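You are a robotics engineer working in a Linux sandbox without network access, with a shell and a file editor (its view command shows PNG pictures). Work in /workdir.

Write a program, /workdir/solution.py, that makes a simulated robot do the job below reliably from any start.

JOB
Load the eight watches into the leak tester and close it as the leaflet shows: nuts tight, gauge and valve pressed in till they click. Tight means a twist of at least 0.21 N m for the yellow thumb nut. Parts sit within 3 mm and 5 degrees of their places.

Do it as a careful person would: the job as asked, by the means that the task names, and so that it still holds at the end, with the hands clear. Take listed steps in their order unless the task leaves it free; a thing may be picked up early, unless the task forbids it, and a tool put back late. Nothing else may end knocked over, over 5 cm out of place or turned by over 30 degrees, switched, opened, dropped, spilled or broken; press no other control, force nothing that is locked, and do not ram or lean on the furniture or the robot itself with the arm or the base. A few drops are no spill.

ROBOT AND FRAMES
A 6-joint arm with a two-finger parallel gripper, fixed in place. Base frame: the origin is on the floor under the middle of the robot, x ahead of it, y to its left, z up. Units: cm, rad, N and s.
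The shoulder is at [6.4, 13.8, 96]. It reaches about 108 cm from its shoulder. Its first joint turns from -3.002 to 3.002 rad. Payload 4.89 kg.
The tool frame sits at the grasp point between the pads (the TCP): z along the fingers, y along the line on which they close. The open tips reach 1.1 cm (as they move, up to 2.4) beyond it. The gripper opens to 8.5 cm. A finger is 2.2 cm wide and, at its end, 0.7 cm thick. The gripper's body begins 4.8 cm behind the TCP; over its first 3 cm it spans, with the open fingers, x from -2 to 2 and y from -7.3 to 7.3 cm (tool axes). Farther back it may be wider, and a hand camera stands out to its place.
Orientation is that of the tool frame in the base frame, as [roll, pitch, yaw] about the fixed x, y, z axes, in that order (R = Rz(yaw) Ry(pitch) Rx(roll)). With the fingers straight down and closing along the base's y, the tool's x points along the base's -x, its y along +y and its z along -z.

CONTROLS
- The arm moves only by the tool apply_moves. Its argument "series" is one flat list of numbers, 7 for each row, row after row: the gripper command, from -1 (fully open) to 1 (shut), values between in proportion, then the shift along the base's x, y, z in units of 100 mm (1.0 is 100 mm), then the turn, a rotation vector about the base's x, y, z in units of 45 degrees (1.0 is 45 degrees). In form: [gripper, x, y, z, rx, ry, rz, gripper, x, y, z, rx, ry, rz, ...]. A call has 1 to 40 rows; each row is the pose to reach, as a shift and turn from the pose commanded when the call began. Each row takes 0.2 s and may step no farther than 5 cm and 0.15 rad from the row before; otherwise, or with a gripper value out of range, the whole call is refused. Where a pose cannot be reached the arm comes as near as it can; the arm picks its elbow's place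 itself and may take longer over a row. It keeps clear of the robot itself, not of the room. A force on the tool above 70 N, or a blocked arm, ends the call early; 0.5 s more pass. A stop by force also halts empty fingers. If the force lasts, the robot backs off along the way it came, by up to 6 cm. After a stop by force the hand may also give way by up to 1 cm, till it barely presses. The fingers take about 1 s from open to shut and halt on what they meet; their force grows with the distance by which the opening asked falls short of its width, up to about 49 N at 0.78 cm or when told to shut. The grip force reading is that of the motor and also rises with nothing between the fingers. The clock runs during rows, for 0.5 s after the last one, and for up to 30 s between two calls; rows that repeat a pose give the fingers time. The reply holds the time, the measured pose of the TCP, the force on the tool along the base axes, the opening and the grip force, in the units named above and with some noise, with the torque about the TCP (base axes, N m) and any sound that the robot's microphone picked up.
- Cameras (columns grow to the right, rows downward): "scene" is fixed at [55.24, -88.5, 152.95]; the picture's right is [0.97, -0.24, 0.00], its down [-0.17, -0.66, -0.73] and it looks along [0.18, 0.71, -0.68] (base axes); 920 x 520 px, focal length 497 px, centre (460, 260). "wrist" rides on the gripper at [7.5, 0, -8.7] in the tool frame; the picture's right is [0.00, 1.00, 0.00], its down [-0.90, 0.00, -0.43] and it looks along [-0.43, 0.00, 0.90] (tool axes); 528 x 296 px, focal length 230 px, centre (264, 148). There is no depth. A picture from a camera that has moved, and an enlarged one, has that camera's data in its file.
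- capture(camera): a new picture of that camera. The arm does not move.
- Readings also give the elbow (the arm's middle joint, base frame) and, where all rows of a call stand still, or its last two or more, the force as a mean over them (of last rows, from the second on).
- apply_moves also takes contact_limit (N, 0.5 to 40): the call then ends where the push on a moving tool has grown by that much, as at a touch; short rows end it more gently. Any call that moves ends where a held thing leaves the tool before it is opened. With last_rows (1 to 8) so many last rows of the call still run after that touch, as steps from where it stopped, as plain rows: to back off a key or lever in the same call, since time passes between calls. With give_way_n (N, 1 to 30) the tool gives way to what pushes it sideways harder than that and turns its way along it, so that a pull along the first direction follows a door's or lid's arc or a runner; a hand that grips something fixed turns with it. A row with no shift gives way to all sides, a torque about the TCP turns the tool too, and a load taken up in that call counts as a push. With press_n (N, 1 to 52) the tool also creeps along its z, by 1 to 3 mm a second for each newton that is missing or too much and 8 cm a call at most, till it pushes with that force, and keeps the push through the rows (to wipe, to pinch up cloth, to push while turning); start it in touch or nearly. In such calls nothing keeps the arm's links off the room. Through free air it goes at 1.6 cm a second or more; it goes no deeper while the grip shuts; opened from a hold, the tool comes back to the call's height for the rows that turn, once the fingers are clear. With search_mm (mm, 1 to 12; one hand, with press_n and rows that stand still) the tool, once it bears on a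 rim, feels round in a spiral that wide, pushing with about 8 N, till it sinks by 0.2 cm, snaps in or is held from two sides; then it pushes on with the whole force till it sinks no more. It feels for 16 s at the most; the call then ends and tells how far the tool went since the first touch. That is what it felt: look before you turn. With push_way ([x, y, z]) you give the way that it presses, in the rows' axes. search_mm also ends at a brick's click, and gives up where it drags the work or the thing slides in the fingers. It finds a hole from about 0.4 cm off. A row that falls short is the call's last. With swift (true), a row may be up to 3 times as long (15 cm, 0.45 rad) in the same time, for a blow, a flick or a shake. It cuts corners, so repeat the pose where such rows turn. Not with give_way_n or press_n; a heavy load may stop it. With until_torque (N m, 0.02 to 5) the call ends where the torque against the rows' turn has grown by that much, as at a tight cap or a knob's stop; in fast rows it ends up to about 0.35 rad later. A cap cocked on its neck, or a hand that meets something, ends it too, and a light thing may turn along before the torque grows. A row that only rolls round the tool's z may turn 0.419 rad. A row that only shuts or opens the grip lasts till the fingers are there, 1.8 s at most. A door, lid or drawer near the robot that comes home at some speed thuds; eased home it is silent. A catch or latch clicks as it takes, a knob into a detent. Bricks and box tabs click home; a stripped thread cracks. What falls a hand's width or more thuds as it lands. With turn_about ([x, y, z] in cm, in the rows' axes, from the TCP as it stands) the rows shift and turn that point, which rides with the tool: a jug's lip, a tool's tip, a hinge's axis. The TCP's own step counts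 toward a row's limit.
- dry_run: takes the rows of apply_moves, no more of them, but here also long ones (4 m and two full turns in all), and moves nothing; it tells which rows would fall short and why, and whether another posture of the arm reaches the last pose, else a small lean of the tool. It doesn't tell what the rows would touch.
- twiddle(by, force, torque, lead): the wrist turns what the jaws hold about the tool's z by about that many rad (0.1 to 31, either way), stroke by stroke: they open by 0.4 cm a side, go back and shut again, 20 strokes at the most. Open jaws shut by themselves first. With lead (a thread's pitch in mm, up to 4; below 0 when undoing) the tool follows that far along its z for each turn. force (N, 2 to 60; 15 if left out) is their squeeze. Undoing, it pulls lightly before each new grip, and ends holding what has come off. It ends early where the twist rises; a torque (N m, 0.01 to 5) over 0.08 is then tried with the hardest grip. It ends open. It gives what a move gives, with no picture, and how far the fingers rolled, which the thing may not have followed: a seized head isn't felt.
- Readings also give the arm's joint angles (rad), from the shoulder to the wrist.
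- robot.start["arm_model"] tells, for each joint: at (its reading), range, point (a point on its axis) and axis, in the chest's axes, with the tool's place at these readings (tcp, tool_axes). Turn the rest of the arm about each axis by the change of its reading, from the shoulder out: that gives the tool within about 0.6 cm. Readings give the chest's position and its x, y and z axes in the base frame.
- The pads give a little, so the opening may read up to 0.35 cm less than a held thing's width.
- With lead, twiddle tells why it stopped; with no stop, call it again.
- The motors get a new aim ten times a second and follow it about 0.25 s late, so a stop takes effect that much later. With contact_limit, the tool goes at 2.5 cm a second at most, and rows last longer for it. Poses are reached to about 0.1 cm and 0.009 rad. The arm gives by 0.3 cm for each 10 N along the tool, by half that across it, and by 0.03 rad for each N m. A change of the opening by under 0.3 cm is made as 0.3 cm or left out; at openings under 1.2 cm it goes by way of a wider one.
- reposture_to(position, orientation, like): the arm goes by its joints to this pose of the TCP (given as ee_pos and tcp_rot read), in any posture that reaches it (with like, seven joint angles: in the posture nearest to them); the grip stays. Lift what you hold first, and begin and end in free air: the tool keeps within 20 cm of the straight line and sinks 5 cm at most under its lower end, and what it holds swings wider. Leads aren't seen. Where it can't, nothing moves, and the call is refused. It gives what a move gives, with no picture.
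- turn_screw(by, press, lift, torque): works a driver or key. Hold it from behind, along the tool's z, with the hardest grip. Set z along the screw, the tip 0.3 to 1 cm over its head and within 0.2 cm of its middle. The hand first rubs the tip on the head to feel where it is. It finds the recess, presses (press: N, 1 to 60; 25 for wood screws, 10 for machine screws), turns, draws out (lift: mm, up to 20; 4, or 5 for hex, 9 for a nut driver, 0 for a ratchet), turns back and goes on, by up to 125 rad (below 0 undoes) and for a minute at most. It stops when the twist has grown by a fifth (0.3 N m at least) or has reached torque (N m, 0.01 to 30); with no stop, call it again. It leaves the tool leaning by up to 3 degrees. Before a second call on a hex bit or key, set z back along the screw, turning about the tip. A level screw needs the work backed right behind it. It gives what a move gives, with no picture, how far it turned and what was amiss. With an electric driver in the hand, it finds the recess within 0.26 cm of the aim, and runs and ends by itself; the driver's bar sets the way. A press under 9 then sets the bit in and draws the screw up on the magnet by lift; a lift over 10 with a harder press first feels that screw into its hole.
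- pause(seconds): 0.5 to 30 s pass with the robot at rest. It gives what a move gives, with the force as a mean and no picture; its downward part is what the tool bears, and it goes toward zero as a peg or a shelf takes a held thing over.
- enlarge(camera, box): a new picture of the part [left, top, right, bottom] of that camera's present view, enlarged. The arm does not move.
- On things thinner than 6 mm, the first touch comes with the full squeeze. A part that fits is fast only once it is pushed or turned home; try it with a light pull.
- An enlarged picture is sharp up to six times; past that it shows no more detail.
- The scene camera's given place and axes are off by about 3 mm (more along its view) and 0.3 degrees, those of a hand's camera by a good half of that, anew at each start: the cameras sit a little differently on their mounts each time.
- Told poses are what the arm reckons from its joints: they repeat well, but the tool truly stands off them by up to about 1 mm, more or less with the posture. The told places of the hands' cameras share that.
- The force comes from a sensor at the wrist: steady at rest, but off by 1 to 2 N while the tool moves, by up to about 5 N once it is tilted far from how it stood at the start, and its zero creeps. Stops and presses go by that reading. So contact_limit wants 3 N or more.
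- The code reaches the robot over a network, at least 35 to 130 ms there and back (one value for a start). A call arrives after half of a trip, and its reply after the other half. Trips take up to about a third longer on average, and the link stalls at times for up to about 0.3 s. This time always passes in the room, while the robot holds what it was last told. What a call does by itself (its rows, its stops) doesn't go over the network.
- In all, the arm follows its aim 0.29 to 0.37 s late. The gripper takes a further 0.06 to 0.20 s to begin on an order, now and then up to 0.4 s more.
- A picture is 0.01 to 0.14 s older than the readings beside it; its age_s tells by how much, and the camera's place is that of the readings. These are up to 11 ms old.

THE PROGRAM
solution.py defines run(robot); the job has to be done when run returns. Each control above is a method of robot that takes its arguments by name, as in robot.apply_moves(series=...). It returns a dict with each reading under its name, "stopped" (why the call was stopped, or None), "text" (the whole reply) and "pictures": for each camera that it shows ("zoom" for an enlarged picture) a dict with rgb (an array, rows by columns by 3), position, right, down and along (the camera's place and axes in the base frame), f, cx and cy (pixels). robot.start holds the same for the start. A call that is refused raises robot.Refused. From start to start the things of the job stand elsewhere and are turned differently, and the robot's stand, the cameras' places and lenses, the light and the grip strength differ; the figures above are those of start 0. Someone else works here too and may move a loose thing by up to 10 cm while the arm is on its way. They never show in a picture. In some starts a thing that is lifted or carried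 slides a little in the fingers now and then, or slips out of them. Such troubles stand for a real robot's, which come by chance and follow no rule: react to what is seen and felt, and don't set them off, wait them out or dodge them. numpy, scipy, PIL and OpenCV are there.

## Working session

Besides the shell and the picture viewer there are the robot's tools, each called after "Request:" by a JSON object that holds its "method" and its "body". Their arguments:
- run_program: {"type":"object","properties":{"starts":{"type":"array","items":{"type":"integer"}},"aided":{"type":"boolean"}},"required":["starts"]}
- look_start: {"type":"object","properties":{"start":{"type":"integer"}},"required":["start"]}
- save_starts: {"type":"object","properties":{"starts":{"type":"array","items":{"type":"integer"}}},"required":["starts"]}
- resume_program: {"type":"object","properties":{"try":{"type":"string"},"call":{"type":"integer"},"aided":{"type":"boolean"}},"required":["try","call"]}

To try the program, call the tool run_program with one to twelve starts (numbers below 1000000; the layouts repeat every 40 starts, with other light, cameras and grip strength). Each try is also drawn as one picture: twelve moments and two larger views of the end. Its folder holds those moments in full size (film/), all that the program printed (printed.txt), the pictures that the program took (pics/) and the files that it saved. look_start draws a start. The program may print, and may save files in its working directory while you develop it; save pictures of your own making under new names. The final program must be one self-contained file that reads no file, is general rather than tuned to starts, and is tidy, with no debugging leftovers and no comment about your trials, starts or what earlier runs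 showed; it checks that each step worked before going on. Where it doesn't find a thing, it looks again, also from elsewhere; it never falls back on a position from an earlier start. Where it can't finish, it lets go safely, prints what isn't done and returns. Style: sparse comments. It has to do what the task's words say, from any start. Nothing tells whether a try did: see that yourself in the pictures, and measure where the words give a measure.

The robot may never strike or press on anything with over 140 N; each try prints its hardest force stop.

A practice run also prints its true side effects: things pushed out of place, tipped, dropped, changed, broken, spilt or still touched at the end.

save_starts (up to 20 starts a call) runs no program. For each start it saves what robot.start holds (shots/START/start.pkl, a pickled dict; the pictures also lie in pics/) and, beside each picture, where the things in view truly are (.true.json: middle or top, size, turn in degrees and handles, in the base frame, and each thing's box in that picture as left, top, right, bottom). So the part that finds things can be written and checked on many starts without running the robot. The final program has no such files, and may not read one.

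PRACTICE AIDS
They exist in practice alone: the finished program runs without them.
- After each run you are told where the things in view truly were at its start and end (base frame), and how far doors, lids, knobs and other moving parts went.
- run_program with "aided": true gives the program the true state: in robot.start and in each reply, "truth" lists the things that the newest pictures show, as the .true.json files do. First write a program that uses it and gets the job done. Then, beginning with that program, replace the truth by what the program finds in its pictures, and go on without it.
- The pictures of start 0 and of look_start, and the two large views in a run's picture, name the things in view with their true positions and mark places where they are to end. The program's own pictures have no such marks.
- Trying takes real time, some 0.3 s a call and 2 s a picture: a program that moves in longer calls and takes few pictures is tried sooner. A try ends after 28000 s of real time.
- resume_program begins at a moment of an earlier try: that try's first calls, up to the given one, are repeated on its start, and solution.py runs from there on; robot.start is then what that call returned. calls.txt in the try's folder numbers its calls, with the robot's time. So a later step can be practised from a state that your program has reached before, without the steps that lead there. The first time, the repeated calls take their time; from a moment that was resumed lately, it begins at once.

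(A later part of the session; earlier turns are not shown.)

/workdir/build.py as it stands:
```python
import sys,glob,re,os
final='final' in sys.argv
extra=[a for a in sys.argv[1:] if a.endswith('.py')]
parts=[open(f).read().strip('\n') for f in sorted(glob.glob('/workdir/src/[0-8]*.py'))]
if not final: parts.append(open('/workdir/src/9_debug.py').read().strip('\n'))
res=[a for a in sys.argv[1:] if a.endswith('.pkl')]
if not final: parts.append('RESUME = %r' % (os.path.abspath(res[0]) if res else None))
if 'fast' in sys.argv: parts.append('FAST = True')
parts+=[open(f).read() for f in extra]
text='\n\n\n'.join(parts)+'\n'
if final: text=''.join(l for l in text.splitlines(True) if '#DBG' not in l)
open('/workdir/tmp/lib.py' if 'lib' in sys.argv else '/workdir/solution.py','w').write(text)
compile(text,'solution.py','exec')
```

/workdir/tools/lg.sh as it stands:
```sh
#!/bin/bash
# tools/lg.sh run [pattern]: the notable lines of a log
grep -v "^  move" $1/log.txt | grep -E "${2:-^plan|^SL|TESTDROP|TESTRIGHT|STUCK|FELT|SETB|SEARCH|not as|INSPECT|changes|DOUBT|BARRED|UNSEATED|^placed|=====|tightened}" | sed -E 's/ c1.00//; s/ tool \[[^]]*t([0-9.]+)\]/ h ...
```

```bash
cd /workdir && tools/lg.sh runs/024_start47 | cut -c1-150; python3 build.py
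```

```text
===== barrel call 389 time 721.6 cpu 1
placed watch[79.85 -8.51 79.98 y0.0 t1.1] s0.95 n100 [-0.06 0.00 -0.02 y0.1 t1.1]
placed watch[72.11 -8.55 79.95 y179.2 t0.7] s0.96 c0.94 n100 [0.01 0.04 -0.05 y-0.8 t0.6]
placed watch[75.90 -4.73 79.90 y90.0 t1.2] s0.89 c0.94 n100 [-0.12 0.11 -0.09 y0.0 t1.1]
placed watch[76.06 -12.21 79.59 y-87.4 t8.3] s0.43 c0.78 n91 [-0.20 0.05 -0.40 y2.6 t8.3]
INSPECT [ 76.  -12.4  80.5] 1 watch[76.05 -11.99 81.61 y14.1 t89.8] s0.61 c0.60 n182 TRUTH []
plan watch[76.05 -11.99 81.61 y14.1 t89.8] s0.61 c0.60 n182 RELAY hand122.7 cost 4.62 0.8 to0.0
plan watch[84.00 10.00 73.98 y113.3 t0.0] s0.00 c0.00 n0 final hand180.0 cost 0.66 0.8 to0.0
DOUBT watch[84.00 9.81 73.98 y110.4 t0.0] s0.00 c0.00 n0
INSPECT [84.   9.8 74.5] 1 watch[83.95 12.39 76.03 y156.7 t113.5] s0.00 c0.00 n0 TRUTH []
plan watch[82.84 17.41 73.98 y103.5 t0.0] s0.57 n100 final hand180.0 cost 0.65 0.8 to0.0
not as planned watch[82.84 17.41 73.98 y103.5 t0.0] s0.57 n100 False
plan watch[82.64 17.51 73.98 y102.3 t0.0] s0.79 c0.79 n100 final hand180.0 cost 0.65 0.8 to0.0
placed watch[76.03 -12.30 79.93 y-89.4 t0.5] s0.86 c0.83 n100 [-0.11 0.01 -0.07 y0.6 t0.4]
SEARCH barrel 1
changes []
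INSPECT [79.9 -0.3 79.5] 3 barrel[81.24 -7.93 81.15 y-0.1 t64.7] s0.20 n622 TRUTH []
INSPECT [57.6 30.6 77.8] 2 barrel[50.73 27.69 81.36 y-40.0 t90.0] s0.72 n570 TRUTH []
plan barrel[55.23 33.06 81.35 y140.0 t90.0] s0.72 n570 RELAY hand115.5 cost 1.33 0.8 to0.0
plan barrel[64.00 30.00 73.98 y95.1 t0.0] s0.00 c0.00 n0 final hand180.0 cost 0.40 0.8 to0.0
placed barrel[75.95 -8.49 76.10 y59.9 t0.2] s0.74 n149 [-0.01 0.02 0.02 y0.0 t0.2]
===== lid call 539 time 1034.5 cpu 44
plan lid[86.10 -37.52 73.97 y4.4 t0.0] s0.95 n209 final hand180.0 cost 0.41 0.8 to0.0
placed lid[76.00 -8.44 82.59 y-0.5 t0.3] s0.90 n192 [0.04 0.05 0.01 y-0.4 t0.3]
```

Request:
{"method": "run_program", "body": {"starts": [43,45,46,49,51,52,53,54]}}

```text
start 43: the program ran to its end; ended at 1767 s after 612 calls; force stops 0; side effects: none; picture: runs/025_start43/film.png
truly, at the start (base frame, cm): red sealing ring middle [80.1, 22.8, 75.5], turned -15.0 degrees; clear pressure barrel middle [82.8, -0.1, 77.5], turned -67.0 degrees; blue pressure lid middle [76.7, -45.1, 75.7], turned 117.0 degrees; carousel disc middle [61.0, 28.6, 74.8], turned 91.0 degrees; orange spacer middle [49.6, -15.5, 74.6], turned -10.0 degrees; sealed grey watch middle [53.6, -35.4, 74.5], turned -23.0 degrees; sealed grey watch middle [57.6, -62.1, 74.5], turned 119.0 degrees; sealed grey watch middle [76.9, -69.9, 74.5], turned -2.0 degrees; sealed grey watch middle [51.3, -68.9, 74.5], turned 48.0 degrees; carousel disc middle [54.9, 7.3, 74.8], turned -105.0 degrees; orange spacer middle [56.5, -16.2, 74.6], turned -71.0 degrees; sealed grey watch middle [49.0, -48.1, 74.5], turned 157.0 degrees; sealed grey watch middle [49.2, -6.9, 74.5], turned -16.0 degrees; sealed grey watch middle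 [60.2, -42.5, 74.5], turned -170.0 degrees; sealed grey watch middle [59.7, -52.0, 74.5], turned -117.0 degrees; yellow thumb nut middle [50.1, -63.1, 74.9], turned 178.0 degrees
truly, at the end (base frame, cm): red sealing ring middle [71.0, -18.4, 75.8], turned -45.0 degrees; clear pressure barrel middle [71.0, -18.5, 79.6], turned -86.0 degrees; blue pressure lid middle [70.2, -19.8, 84.3], turned 150.0 degrees; carousel disc middle [71.0, -18.5, 77.6], turned 90.0 degrees; sealed grey watch middle [71.0, -22.3, 80.5], turned -89.0 degrees; carousel disc middle [71.0, -18.5, 80.4], turned -89.0 degrees; sealed grey watch middle [71.0, -22.4, 77.7], turned -90.0 degrees; sealed grey watch middle [67.0, -18.5, 77.7], turned 179.0 degrees; yellow thumb nut middle [66.4, -26.5, 84.8], turned -153.0 degrees; yellow thumb nut middle [66.4, -10.5, 84.8], turned 94.0 degrees; yellow thumb nut middle [80.2, -18.5, 84.8], turned -172.0 degrees; pressure gauge middle [71.0, -18.4, 86.9], turned 92.0 degrees; red relief valve middle [61.2, -27.0, 77.9], turned -141.0 degrees; fitting holder middle [52.5, -24.5, 74.9], turned -90.0 degrees; leaflet middle [105.0, -20.2, 87.3], turned -87.0 degrees

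start 45: the program ran to its end; ended at 1603 s after 579 calls; force stops 0; side effects: none; picture: runs/025_start45/film.png
truly, at the start (base frame, cm): red sealing ring middle [87.1, 31.7, 75.5], turned 7.0 degrees; clear pressure barrel middle [91.3, 7.6, 77.5], turned 112.0 degrees; blue pressure lid middle [90.4, -36.6, 75.7], turned -14.0 degrees; carousel disc middle [67.4, 25.0, 74.8], turned -108.0 degrees; orange spacer middle [62.5, 10.4, 74.6], turned -21.0 degrees; sealed grey watch middle [63.3, -28.1, 74.5], turned -81.0 degrees; sealed grey watch middle [63.4, -35.4, 74.5], turned -113.0 degrees; sealed grey watch middle [62.4, -43.8, 74.5], turned -115.0 degrees; sealed grey watch middle [63.5, -53.1, 74.5], turned -80.0 degrees; carousel disc middle [73.1, 7.9, 74.8], turned 88.0 degrees; orange spacer middle [60.4, 5.7, 74.6], turned 175.0 degrees; sealed grey watch middle [71.5, -35.2, 74.5], turned 71.0 degrees; sealed grey watch middle [62.7, -9.6, 74.5], turned -37.0 degrees; sealed grey watch middle [70.1, -42.1, 74.5], turned -68.0 degrees; sealed grey watch middle [71.6, -53.3, 74.5], turned -61.0 degrees; yellow thumb nut middle [89.0, -53.6, 74.9], turned 52.0 degrees
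truly, at the end (base frame, cm): red sealing ring middle [81.0, -13.5, 75.8], turned -20.0 degrees; clear pressure barrel middle [81.0, -13.5, 79.6], turned 108.0 degrees; blue pressure lid middle [80.2, -12.1, 84.3], turned 29.0 degrees; carousel disc middle [81.0, -13.5, 80.4], turned -89.0 degrees; sealed grey watch middle [81.1, -17.4, 77.7], turned -90.0 degrees; sealed grey watch middle [77.2, -13.5, 80.5], turned -179.0 degrees; sealed grey watch middle [77.2, -13.5, 77.7], turned -179.0 degrees; carousel disc middle [81.1, -13.6, 77.6], turned 90.0 degrees; yellow thumb nut middle [76.4, -21.5, 84.8], turned 77.0 degrees; yellow thumb nut middle [90.2, -13.5, 84.8], turned -21.0 degrees; yellow thumb nut middle [76.4, -5.5, 84.8], turned 116.0 degrees; pressure gauge middle [81.0, -13.5, 86.9], turned -62.0 degrees; red relief valve middle [71.2, -22.0, 77.9], turned 137.0 degrees; fitting holder middle [62.5, -19.5, 74.9], turned -90.0 degrees; leaflet middle [115.4, -17.0, 87.3], turned -91.0 degrees

start 46: the program ran to its end; ended at 1605 s after 600 calls; force stops 0; side effects: none; picture: runs/025_start46/film.png
truly, at the start (base frame, cm): red sealing ring middle [86.9, 24.5, 75.5], turned 1.0 degrees; clear pressure barrel middle [81.0, 1.7, 77.5], turned 2.0 degrees; blue pressure lid middle [85.6, -48.7, 75.7], turned 92.0 degrees; carousel disc middle [65.5, 24.5, 74.8], turned -176.0 degrees; orange spacer middle [61.1, -7.7, 74.6], turned 6.0 degrees; sealed grey watch middle [53.4, -34.3, 74.5], turned 88.0 degrees; sealed grey watch middle [55.6, -44.1, 74.5], turned -109.0 degrees; sealed grey watch middle [58.4, -68.0, 74.5], turned -86.0 degrees; sealed grey watch middle [74.3, -63.0, 74.5], turned 74.0 degrees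; carousel disc middle [61.6, 4.9, 74.8], turned 69.0 degrees; orange spacer middle [58.6, -12.9, 74.6], turned -41.0 degrees; sealed grey watch middle [70.2, -33.7, 74.5], turned -106.0 degrees; sealed grey watch middle [63.4, -40.1, 74.5], turned -88.0 degrees; sealed grey watch middle [58.4, -62.0, 74.5], turned -173.0 degrees; sealed grey watch middle [70.3, -53.4, 74.5], turned -65.0 degrees; yellow thumb nut middle [65.6, -65.0, 74.9], turned -104.0 degrees
truly, at the end (base frame, cm): red sealing ring middle [76.0, -18.4, 75.8], turned -35.0 degrees; clear pressure barrel middle [76.0, -18.5, 79.6], turned -11.0 degrees; blue pressure lid middle [75.2, -19.9, 84.3], turned 150.0 degrees; carousel disc middle [76.0, -18.5, 77.6], turned -180.0 degrees; sealed grey watch middle [76.0, -14.5, 80.5], turned 90.0 degrees; sealed grey watch middle [72.1, -18.5, 77.8], turned -180.0 degrees; carousel disc middle [76.1, -18.5, 80.4], turned 90.0 degrees; sealed grey watch middle [76.0, -14.6, 77.7], turned 90.0 degrees; sealed grey watch middle [72.2, -18.5, 80.5], turned -180.0 degrees; yellow thumb nut middle [71.4, -10.5, 84.8], turned -94.0 degrees; yellow thumb nut middle [71.4, -26.5, 84.8], turned 77.0 degrees; yellow thumb nut middle [85.2, -18.5, 84.8], turned -58.0 degrees; pressure gauge middle [76.0, -18.5, 86.9], turned -166.0 degrees; red relief valve middle [66.2, -27.0, 77.9], turned 147.0 degrees; fitting holder middle [57.5, -24.5, 74.9], turned -90.0 degrees; leaflet middle [104.3, -11.9, 87.3], turned -97.0 degrees

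start 49: the program ran to its end; ended at 1506 s after 541 calls; force stops 0; side effects: none; picture: runs/025_start49/film.png
truly, at the start (base frame, cm): red sealing ring middle [86.9, 23.3, 75.5], turned 17.0 degrees; clear pressure barrel middle [85.5, 4.2, 77.5], turned 87.0 degrees; blue pressure lid middle [86.0, -40.1, 75.7], turned 166.0 degrees; carousel disc middle [66.7, 22.4, 74.8], turned -36.0 degrees; orange spacer middle [67.1, -11.8, 74.6], turned -64.0 degrees; sealed grey watch middle [65.5, -33.8, 74.5], turned -107.0 degrees; sealed grey watch middle [62.5, -40.8, 74.5], turned -132.0 degrees; sealed grey watch middle [79.7, -56.1, 74.5], turned -105.0 degrees; sealed grey watch middle [87.3, -57.9, 74.5], turned -177.0 degrees; carousel disc middle [68.3, 2.0, 74.8], turned -91.0 degrees; orange spacer middle [60.6, -14.0, 74.6], turned 36.0 degrees; sealed grey watch middle [67.4, -20.7, 74.5], turned 1.0 degrees; sealed grey watch middle [69.7, -44.0, 74.5], turned -73.0 degrees; sealed grey watch middle [64.6, -72.8, 74.5], turned -121.0 degrees; sealed grey watch middle [69.6, -59.8, 74.5], turned -73.0 degrees; yellow thumb nut middle [61.5, -58.5, 74.9], turned 91.0 degrees
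truly, at the end (base frame, cm): red sealing ring middle [81.1, -18.4, 75.8], turned -15.0 degrees; clear pressure barrel middle [81.0, -18.5, 79.6], turned 69.0 degrees; blue pressure lid middle [80.2, -19.9, 84.3], turned 150.0 degrees; carousel disc middle [81.0, -18.6, 80.4], turned -1.0 degrees; carousel disc middle [81.0, -18.6, 77.6], turned -90.0 degrees; yellow thumb nut middle [90.2, -18.5, 84.8], turned 129.0 degrees; yellow thumb nut middle [76.4, -26.5, 84.8], turned -116.0 degrees; yellow thumb nut middle [76.4, -10.5, 84.8], turned 128.0 degrees; pressure gauge middle [81.0, -18.5, 86.9], turned -171.0 degrees; red relief valve middle [71.2, -27.0, 77.9], turned -175.0 degrees; fitting holder middle [62.5, -24.5, 74.9], turned -90.0 degrees; leaflet middle [115.6, -17.0, 87.3], turned -90.0 degrees

start 51: the program ran to its end; ended at 1555 s after 551 calls; force stops 0; side effects: none; picture: runs/025_start51/film.png
truly, at the start (base frame, cm): red sealing ring middle [77.1, 21.9, 75.5], turned 1.0 degrees; clear pressure barrel middle [87.3, -2.1, 77.5], turned 14.0 degrees; blue pressure lid middle [85.5, -50.2, 75.7], turned 163.0 degrees; carousel disc middle [59.7, 25.7, 74.8], turned 2.0 degrees; orange spacer middle [59.6, -19.0, 74.6], turned 104.0 degrees; sealed grey watch middle [54.5, -40.1, 74.5], turned -62.0 degrees; sealed grey watch middle [59.1, -47.4, 74.5], turned -99.0 degrees; sealed grey watch middle [58.1, -56.4, 74.5], turned 26.0 degrees; sealed grey watch middle [56.9, -78.7, 74.5], turned 70.0 degrees; carousel disc middle [65.3, -1.6, 74.8], turned -112.0 degrees; orange spacer middle [54.4, -17.9, 74.6], turned -34.0 degrees; sealed grey watch middle [63.8, -38.9, 74.5], turned 35.0 degrees; sealed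 grey watch middle [67.6, -46.2, 74.5], turned -135.0 degrees; sealed grey watch middle [69.3, -52.3, 74.5], turned -80.0 degrees; sealed grey watch middle [75.6, -65.9, 74.5], turned -127.0 degrees; yellow thumb nut middle [66.6, -60.9, 74.9], turned 172.0 degrees
truly, at the end (base frame, cm): red sealing ring middle [76.0, -23.4, 75.8], turned -43.0 degrees; clear pressure barrel middle [76.0, -23.4, 79.6], turned -16.0 degrees; blue pressure lid middle [75.3, -24.8, 84.3], turned 150.0 degrees; carousel disc middle [76.1, -23.5, 77.6], turned 0.0 degrees; carousel disc middle [76.0, -23.5, 80.4], turned -91.0 degrees; yellow thumb nut middle [71.4, -15.5, 84.8], turned -149.0 degrees; yellow thumb nut middle [71.4, -31.5, 84.8], turned -74.0 degrees; yellow thumb nut middle [85.2, -23.5, 84.8], turned 52.0 degrees; pressure gauge middle [76.0, -23.5, 86.9], turned 71.0 degrees; red relief valve middle [66.2, -32.0, 77.9], turned -128.0 degrees; fitting holder middle [57.5, -29.5, 74.9], turned -90.0 degrees; leaflet middle [109.0, -22.9, 87.3], turned -89.0 degrees

start 52: the program ran to its end; ended at 1609 s after 553 calls; force stops 0; side effects: none; picture: runs/025_start52/film.png
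truly, at the start (base frame, cm): red sealing ring middle [88.7, 38.4, 75.5], turned -1.0 degrees; clear pressure barrel middle [91.2, 18.6, 77.5], turned -73.0 degrees; blue pressure lid middle [88.5, -33.8, 75.7], turned 19.0 degrees; carousel disc middle [65.1, 48.7, 74.8], turned 77.0 degrees; orange spacer middle [65.5, 30.8, 74.6], turned -30.0 degrees; sealed grey watch middle [61.9, -20.3, 74.5], turned -98.0 degrees; sealed grey watch middle [60.7, -27.8, 74.5], turned -109.0 degrees; sealed grey watch middle [61.5, -35.9, 74.5], turned -102.0 degrees; sealed grey watch middle [64.4, -46.3, 74.5], turned 130.0 degrees; carousel disc middle [72.0, 19.8, 74.8], turned -180.0 degrees; orange spacer middle [61.3, 2.2, 74.6], turned -53.0 degrees; sealed grey watch middle [69.2, -18.5, 74.5], turned -94.0 degrees; sealed grey watch middle [70.1, -25.5, 74.5], turned -81.0 degrees; sealed grey watch middle [68.3, -34.1, 74.5], turned -84.0 degrees; sealed grey watch middle [72.0, -41.3, 74.5], turned -120.0 degrees; yellow thumb nut middle [67.0, -60.3, 74.9], turned 172.0 degrees
truly, at the end (base frame, cm): red sealing ring middle [81.0, -3.4, 75.8], turned -45.0 degrees; clear pressure barrel middle [81.0, -3.4, 79.6], turned -102.0 degrees; blue pressure lid middle [80.3, -2.1, 84.3], turned 30.0 degrees; carousel disc middle [81.0, -3.4, 80.4], turned 90.0 degrees; sealed grey watch middle [81.0, -7.3, 77.7], turned -90.0 degrees; sealed grey watch middle [77.2, -3.5, 80.5], turned 180.0 degrees; carousel disc middle [81.0, -3.5, 77.6], turned 180.0 degrees; sealed grey watch middle [81.1, -7.4, 80.5], turned -91.0 degrees; sealed grey watch middle [77.1, -3.4, 77.7], turned 179.0 degrees; yellow thumb nut middle [90.2, -3.5, 84.8], turned -161.0 degrees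; yellow thumb nut middle [76.4, 4.5, 84.8], turned 175.0 degrees; yellow thumb nut middle [76.4, -11.5, 84.8], turned 175.0 degrees; pressure gauge middle [81.0, -3.5, 86.9], turned -79.0 degrees; red relief valve middle [71.2, -12.0, 77.9], turned -123.0 degrees; fitting holder middle [62.5, -9.5, 74.9], turned -90.0 degrees; leaflet middle [112.8, 0.3, 87.3], turned -92.0 degrees

start 53: the program ran to its end; ended at 1565 s after 556 calls; force stops 0; side effects: none; picture: runs/025_start53/film.png
truly, at the start (base frame, cm): red sealing ring middle [78.5, 27.0, 75.5], turned 1.0 degrees; clear pressure barrel middle [78.5, 3.7, 77.5], turned 0.0 degrees; blue pressure lid middle [87.4, -47.8, 75.7], turned -178.0 degrees; carousel disc middle [60.7, 24.8, 74.8], turned -100.0 degrees; orange spacer middle [57.1, -7.9, 74.6], turned 125.0 degrees; sealed grey watch middle [57.7, -37.4, 74.5], turned -15.0 degrees; sealed grey watch middle [78.4, -68.2, 74.5], turned -21.0 degrees; sealed grey watch middle [56.5, -43.4, 74.5], turned -178.0 degrees; sealed grey watch middle [61.9, -63.2, 74.5], turned -16.0 degrees; carousel disc middle [60.5, 5.9, 74.8], turned -55.0 degrees; orange spacer middle [57.9, -14.8, 74.6], turned 119.0 degrees; sealed grey watch middle [71.9, -44.9, 74.5], turned 73.0 degrees; sealed grey watch middle [64.0, -42.7, 74.5], turned -82.0 degrees; sealed grey watch middle [68.5, -31.9, 74.5], turned 78.0 degrees; sealed grey watch middle [68.8, -56.3, 74.5], turned -120.0 degrees; yellow thumb nut middle [56.1, -61.3, 74.9], turned 96.0 degrees
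truly, at the end (base frame, cm): red sealing ring middle [76.0, -18.4, 75.8], turned -42.0 degrees; clear pressure barrel middle [76.0, -18.5, 79.6], turned -6.0 degrees; blue pressure lid middle [75.2, -19.9, 84.3], turned 150.0 degrees; carousel disc middle [76.0, -18.5, 77.6], turned -90.0 degrees; carousel disc middle [76.0, -18.6, 80.4], turned -89.0 degrees; yellow thumb nut middle [71.4, -26.5, 84.8], turned 94.0 degrees; yellow thumb nut middle [71.4, -10.5, 84.8], turned -56.0 degrees; yellow thumb nut middle [85.2, -18.5, 84.8], turned -134.0 degrees; pressure gauge middle [76.0, -18.5, 86.9], turned 159.0 degrees; red relief valve middle [66.2, -27.0, 77.9], turned -75.0 degrees; fitting holder middle [57.5, -24.5, 74.9], turned -90.0 degrees; leaflet middle [102.4, -7.1, 87.3], turned -80.0 degrees

start 54: the program ran to its end; ended at 328 s after 194 calls; force stops 0; side effects: none; picture: runs/025_start54/film.png
truly, at the start (base frame, cm): red sealing ring middle [78.9, 41.0, 75.5], turned 5.0 degrees; clear pressure barrel middle [78.2, 16.5, 77.5], turned -116.0 degrees; blue pressure lid middle [80.9, -26.7, 75.7], turned 81.0 degrees; carousel disc middle [60.5, 37.6, 74.8], turned -96.0 degrees; orange spacer middle [58.9, -17.6, 74.6], turned 88.0 degrees; sealed grey watch middle [50.5, -27.8, 74.5], turned -73.0 degrees; sealed grey watch middle [71.9, -60.4, 74.5], turned 14.0 degrees; sealed grey watch middle [56.9, -47.2, 74.5], turned -2.0 degrees; sealed grey watch middle [53.5, -37.1, 74.5], turned -96.0 degrees; carousel disc middle [52.6, 19.7, 74.8], turned -88.0 degrees; orange spacer middle [51.7, 4.5, 74.6], turned 80.0 degrees; sealed grey watch middle [61.9, -30.8, 74.5], turned -107.0 degrees; sealed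 grey watch middle [51.3, -47.7, 74.5], turned -11.0 degrees; sealed grey watch middle [65.3, -23.6, 74.5], turned 139.0 degrees; sealed grey watch middle [66.5, -39.2, 74.5], turned -88.0 degrees; yellow thumb nut middle [72.5, -43.4, 74.9], turned 152.0 degrees
truly, at the end (base frame, cm): red sealing ring middle [71.1, -3.4, 75.8], turned -41.0 degrees; clear pressure barrel middle [78.2, 16.5, 77.5], turned -116.0 degrees; blue pressure lid middle [80.9, -26.7, 75.7], turned 81.0 degrees; carousel disc middle [60.5, 37.6, 74.8], turned -96.0 degrees; orange spacer middle [58.9, -17.6, 74.6], turned 88.0 degrees; sealed grey watch middle [50.5, -27.8, 74.5], turned -73.0 degrees; sealed grey watch middle [71.9, -60.4, 74.5], turned 14.0 degrees; sealed grey watch middle [56.9, -47.2, 74.5], turned -2.0 degrees; sealed grey watch middle [53.5, -37.1, 74.5], turned -96.0 degrees; carousel disc middle [52.6, 19.7, 74.8], turned -88.0 degrees; orange spacer middle [51.7, 4.5, 74.6], turned 80.0 degrees; sealed grey watch middle [61.9, -30.8, 74.5], turned -107.0 degrees; sealed grey watch middle [51.3, -47.7, 74.5], turned -11.0 degrees; sealed grey watch middle [65.3, -23.6, 74.5], turned 139.0 degrees; sealed grey watch middle [66.5, -39.2, 74.5], turned -88.0 degrees; yellow thumb nut middle [72.5, -43.4, 74.9], turned 152.0 degrees
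Stopped: the disc could not be fitted. Not done: lower disc, lower watches, lower spacer, upper disc, upper watches, upper spacer, barrel, lid, nuts, valve, gauge.
```

```bash
cd /workdir; sed -n '/===== lower disc/,$p' runs/025_start54/log.txt | cut -c1-200 | head -50; grep -n "^map" -A 23 runs/025_start54/log.txt | cut -c1-100
```

```text
===== lower disc call 50 time 95.4 cpu 10

plan disc[60.47 37.61 74.04 y84.4 t0.1] s1.00 c1.00 n200 final tool [60.47 37.61 77.29 y174.4 t179.9] cost 0.43 0.8 goal [71.01 -3.49 76.83 y90.1 t0.0]
  move 15 {} [60.47 37.61 89.76] [60.47, 37.63, 89.77] [-0.2, -0.7, 0.0] 1.63 None 
  move 3 {} [60.47 37.62 89.77] [60.47, 37.62, 89.78] [-0.4, -0.2, 0.0] 3.96 None 
  move 4 {'contact_limit': 6.0} [60.51 37.57 80.8 ] [60.53, 37.56, 80.79] [-0.2, -0.5, 0.1] 3.96 None 
close disc[60.51 37.59 74.07 y84.4 t0.0] s0.96 c0.50 n254 was [60.51 37.57 74.05 y84.5 t0.1]
forget disc[60.51 37.57 74.05 y84.5 t0.1] s1.00 c1.00 n200
DOUBT disc[60.51 37.57 74.05 y84.5 t0.1] s1.00 c1.00 n200
  move 5 {} [60.51 37.57 89.76] [60.52, 37.55, 89.75] [-0.3, 0.3, 0.0] 3.96 None 
  move 8 {} [ 58.45  36.25 101.05] [58.45, 36.2, 101.02] [-0.2, 0.0, 0.1] 3.96 None 

plan disc[60.47 37.61 74.04 y84.4 t0.1] s0.99 c1.00 n200 final tool [60.47 37.61 77.29 y174.4 t179.9] cost 0.43 0.8 goal [71.01 -3.49 76.83 y90.1 t0.0]
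  move 8 {} [60.47 37.6  89.76] [60.53, 37.61, 89.76] [-0.1, -0.1, 0.1] 3.96 None 
  move 3 {} [60.49 37.61 89.76] [60.53, 37.61, 89.77] [-0.4, 0.4, 0.0] 3.96 None 
  move 4 {'contact_limit': 6.0} [60.47 37.6  80.79] [60.45, 37.61, 80.81] [-0.1, -0.3, 0.2] 3.96 None 
close disc[60.50 37.59 74.06 y84.4 t0.0] s0.98 c0.50 n252 was [60.47 37.61 74.04 y84.4 t0.1]
forget disc[60.47 37.61 74.04 y84.4 t0.1] s0.99 c1.00 n200
DOUBT disc[60.47 37.61 74.04 y84.4 t0.1] s0.99 c1.00 n200
  move 5 {} [60.47 37.6  89.76] [60.48, 37.6, 89.82] [-0.3, 0.6, 0.0] 3.96 None 
  move 8 {} [ 58.41  36.28 101.04] [58.4, 36.31, 101.02] [0.1, 0.0, -0.3] 3.96 None 

plan disc[60.50 37.60 74.04 y84.4 t0.1] s0.99 c1.00 n200 final tool [60.50 37.60 77.29 y174.4 t179.9] cost 0.43 0.8 goal [71.01 -3.49 76.83 y90.1 t0.0]
  move 8 {} [60.5  37.59 89.76] [60.53, 37.59, 89.71] [-0.4, -0.6, 0.6] 3.96 None 
  move 3 {} [60.51 37.59 89.75] [60.52, 37.58, 89.72] [-0.2, -0.2, 0.5] 3.96 None 
  move 4 {'contact_limit': 6.0} [60.5  37.59 80.79] [60.55, 37.59, 80.79] [0.0, -0.1, 0.4] 3.96 None 
close disc[60.50 37.60 74.07 y84.4 t0.0] s0.98 c0.50 n254 was [60.50 37.60 74.04 y84.4 t0.1]
forget disc[60.50 37.60 74.04 y84.4 t0.1] s0.99 c1.00 n200
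DOUBT disc[60.50 37.60 74.04 y84.4 t0.1] s0.99 c1.00 n200
  move 5 {} [60.5  37.59 89.76] [60.51, 37.59, 89.79] [-0.1, 0.0, -0.4] 3.96 None 
  move 8 {} [ 58.44  36.27 101.04] [58.37, 36.25, 101.02] [-0.2, 0.1, -0.2] 3.96 None 

plan disc[60.46 37.60 74.04 y84.4 t0.1] s0.99 c1.00 n200 final tool [60.46 37.60 77.29 y174.4 t179.9] cost 0.43 0.8 goal [71.01 -3.49 76.83 y90.1 t0.0]
  move 8 {} [60.46 37.6  89.76] [60.51, 37.62, 89.75] [-0.4, 0.1, 0.4] 3.96 None 
  move 3 {} [60.47 37.61 89.76] [60.51, 37.62, 89.75] [-0.4, 0.0, 0.5] 3.96 None 
  move 4 {'contact_limit': 6.0} [60.46 37.6  80.79] [60.41, 37.65, 80.84] [-0.2, -0.1, 0.2] 3.96 None 
close disc[60.49 37.59 74.08 y84.4 t0.0] s0.98 c0.50 n251 was [60.46 37.60 74.04 y84.4 t0.1]
forget disc[60.46 37.60 74.04 y84.4 t0.1] s0.99 c1.00 n200
DOUBT disc[60.46 37.60 74.04 y84.4 t0.1] s0.99 c1.00 n200
  move 5 {} [60.46 37.6  89.76] [60.45, 37.56, 89.8] [-0.4, 0.1, -0.4] 3.96 None 
  move 8 {} [ 58.4   36.28 101.04] [58.4, 36.22, 101.06] [-0.1, 0.4, -0.5] 3.96 None 

plan disc[60.47 37.60 74.04 y84.4 t0.0] s0.99 c1.00 n200 final tool [60.47 37.60 77.29 y174.4 t180.0] cost 0.43 0.8 goal [71.01 -3.49 76.83 y90.1 t0.0]
  move 8 {} [60.47 37.59 89.76] [60.43, 37.63, 89.73] [-0.2, -0.2, 0.4] 3.96 None 
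  move 3 {} [60.46 37.6  89.75] [60.42, 37.63, 89.74] [-0.2, -0.2, 0.3] 3.96 None 
  move 4 {'contact_limit': 6.0} [60.47 37.59 80.79] [60.46, 37.63, 80.8] [-0.2, 0.0, 0.1] 3.96 None 
close disc[60.49 37.57 74.07 y84.4 t0.0] s0.96 c0.50 n251 was [60.47 37.60 74.04 y84.4 t0.0]
forget disc[60.47 37.60 74.04 y84.4 t0.0] s0.99 c1.00 n200
DOUBT disc[60.47 37.60 74.04 y84.4 t0.0] s0.99 c1.00 n200
  move 5 {} [60.47 37.59 89.76] [60.46, 37.6, 89.76] [-0.1, 0.4, -0.1] 3.96 None 
20:map [71.01 -3.49 74.03 y0.1 t0.0] 83.879395 
21-   barrel[78.23 16.51 74.04 y-0.0 t0.1] s0.89 c1.00 n267 r1.19 
22-   block[52.30 -8.91 74.04 y-2.6 t0.0] s0.99 c1.00 n84 r1.24 
23-   disc[60.47 37.61 74.04 y84.4 t0.1] s1.00 c1.00 n200 r1.30 
24-   disc[52.66 19.75 74.04 y1.9 t0.0] s0.96 c1.00 n200 r1.23 
25-   lid[82.41 -26.94 74.03 y51.1 t0.1] s0.98 c1.00 n168 r1.22 
26-   nut[65.02 -59.16 74.03 y10.9 t0.0] s0.99 c1.00 n103 r1.29 
27-   nut[72.55 -43.41 74.03 y-2.2 t0.0] s0.98 c1.00 n104 r1.28 
28-   nut[64.34 -53.89 74.03 y36.3 t0.0] s0.96 c1.00 n102 r1.26 
29-   ring[78.91 41.00 75.40 y-0.0 t0.5] s0.85 c1.00 n194 r1.14 
30-   spacer[58.97 -17.59 74.03 y-0.0 t0.0] s1.00 c1.00 n88 r1.29 
31-   spacer[51.73 4.50 74.03 y-0.0 t0.0] s0.98 c1.00 n86 r1.27 
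32-   valve[67.22 -45.23 74.64 y152.4 t82.2] s0.82 c1.00 n120 r1.12 
33-   watch[61.94 -30.74 74.03 y73.5 t0.1] s0.96 c1.00 n100 r1.26 
34-   watch[65.31 -23.53 74.03 y139.0 t0.0] s0.95 c1.00 n100 r1.25 
35-   watch[66.52 -39.12 74.03 y93.1 t0.0] s0.94 c1.00 n100 r1.24 
36-   watch[71.91 -60.46 74.03 y14.5 t0.1] s0.92 c1.00 n100 r1.22 
37-   watch[50.47 -27.78 74.02 y107.1 t0.0] s0.91 c0.90 n100 r1.21 
38-   watch[56.90 -47.17 74.03 y177.9 t0.0] s0.85 c1.00 n100 r1.15 
39-   watch[53.53 -37.04 74.03 y84.1 t0.0] s0.82 c1.00 n100 r1.11 
40-   watch[51.32 -47.67 74.03 y168.7 t0.0] s0.64 c0.95 n100 r0.94
41-  move 18 {} [ 71.38  -7.5  106.02] [71.36, -7.47, 106.01] [-0.3, -0.2, 0.1] 8.51 None 
42-
43-===== ring call 31 time 57.6 cpu 9
```

```bash
cd /workdir && wc -l src/*.py && ls runs | tail -20 && ls runs/025_start54 | head -60
```

```text
    94 src/0_head.py
   340 src/1_shapes.py
   419 src/2_vision.py
   137 src/3_arm.py
   235 src/4_bench.py
   263 src/5_plan.py
   207 src/6_hand.py
   142 src/7_scout.py
   385 src/8_job.py
    95 src/9_debug.py
  2317 total
019_start8
020_start41
020_start48
020_start57
020_start59
021_start42
021_start44
021_start47
021_start50
022_start44
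023_start44
024_start47
025_start43
025_start45
025_start46
025_start49
025_start51
025_start52
025_start53
025_start54
c031.pkl
c050.pkl
calls.txt
film
film.png
k001_calib_base.pkl
k002_scout_base.pkl
k003_scout_base.pkl
k004_scout_base.pkl
k005_scout_base.pkl
k006_scout_base.pkl
k007_scout_base.pkl
k008_wide_ring.pkl
k009_close_ring.pkl
k010_grip_ring.pkl
k011_hand_ring.pkl
k012_placed_ring.pkl
k013_wide_disc.pkl
k014_close_disc.pkl
k015_scout_base.pkl
k016_wide_disc.pkl
k017_close_disc.pkl
k018_scout_base.pkl
k019_wide_disc.pkl
k020_close_disc.pkl
k021_scout_base.pkl
k022_wide_disc.pkl
k023_close_disc.pkl
k024_scout_base.pkl
k025_wide_disc.pkl
k026_close_disc.pkl
k027_scout_base.pkl
k028_wide_disc.pkl
k029_close_disc.pkl
k030_scout_base.pkl
k031_wide_disc.pkl
k032_close_disc.pkl
k033_scout_base.pkl
k034_wide_disc.pkl
k035_close_disc.pkl
k036_scout_base.pkl
k037_wide_disc.pkl
k038_close_disc.pkl
k039_scout_base.pkl
k040_wide_disc.pkl
k041_close_disc.pkl
k042_scout_base.pkl
k043_wide_disc.pkl
k044_close_disc.pkl
k045_scout_base.pkl
k046_wide_disc.pkl
k047_close_disc.pkl
k048_scout_base.pkl
k049_wide_disc.pkl
k050_close_disc.pkl
k051_scout_base.pkl
k052_wide_disc.pkl
k053_close_disc.pkl
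k054_scout_base.pkl
k055_wide_disc.pkl
```

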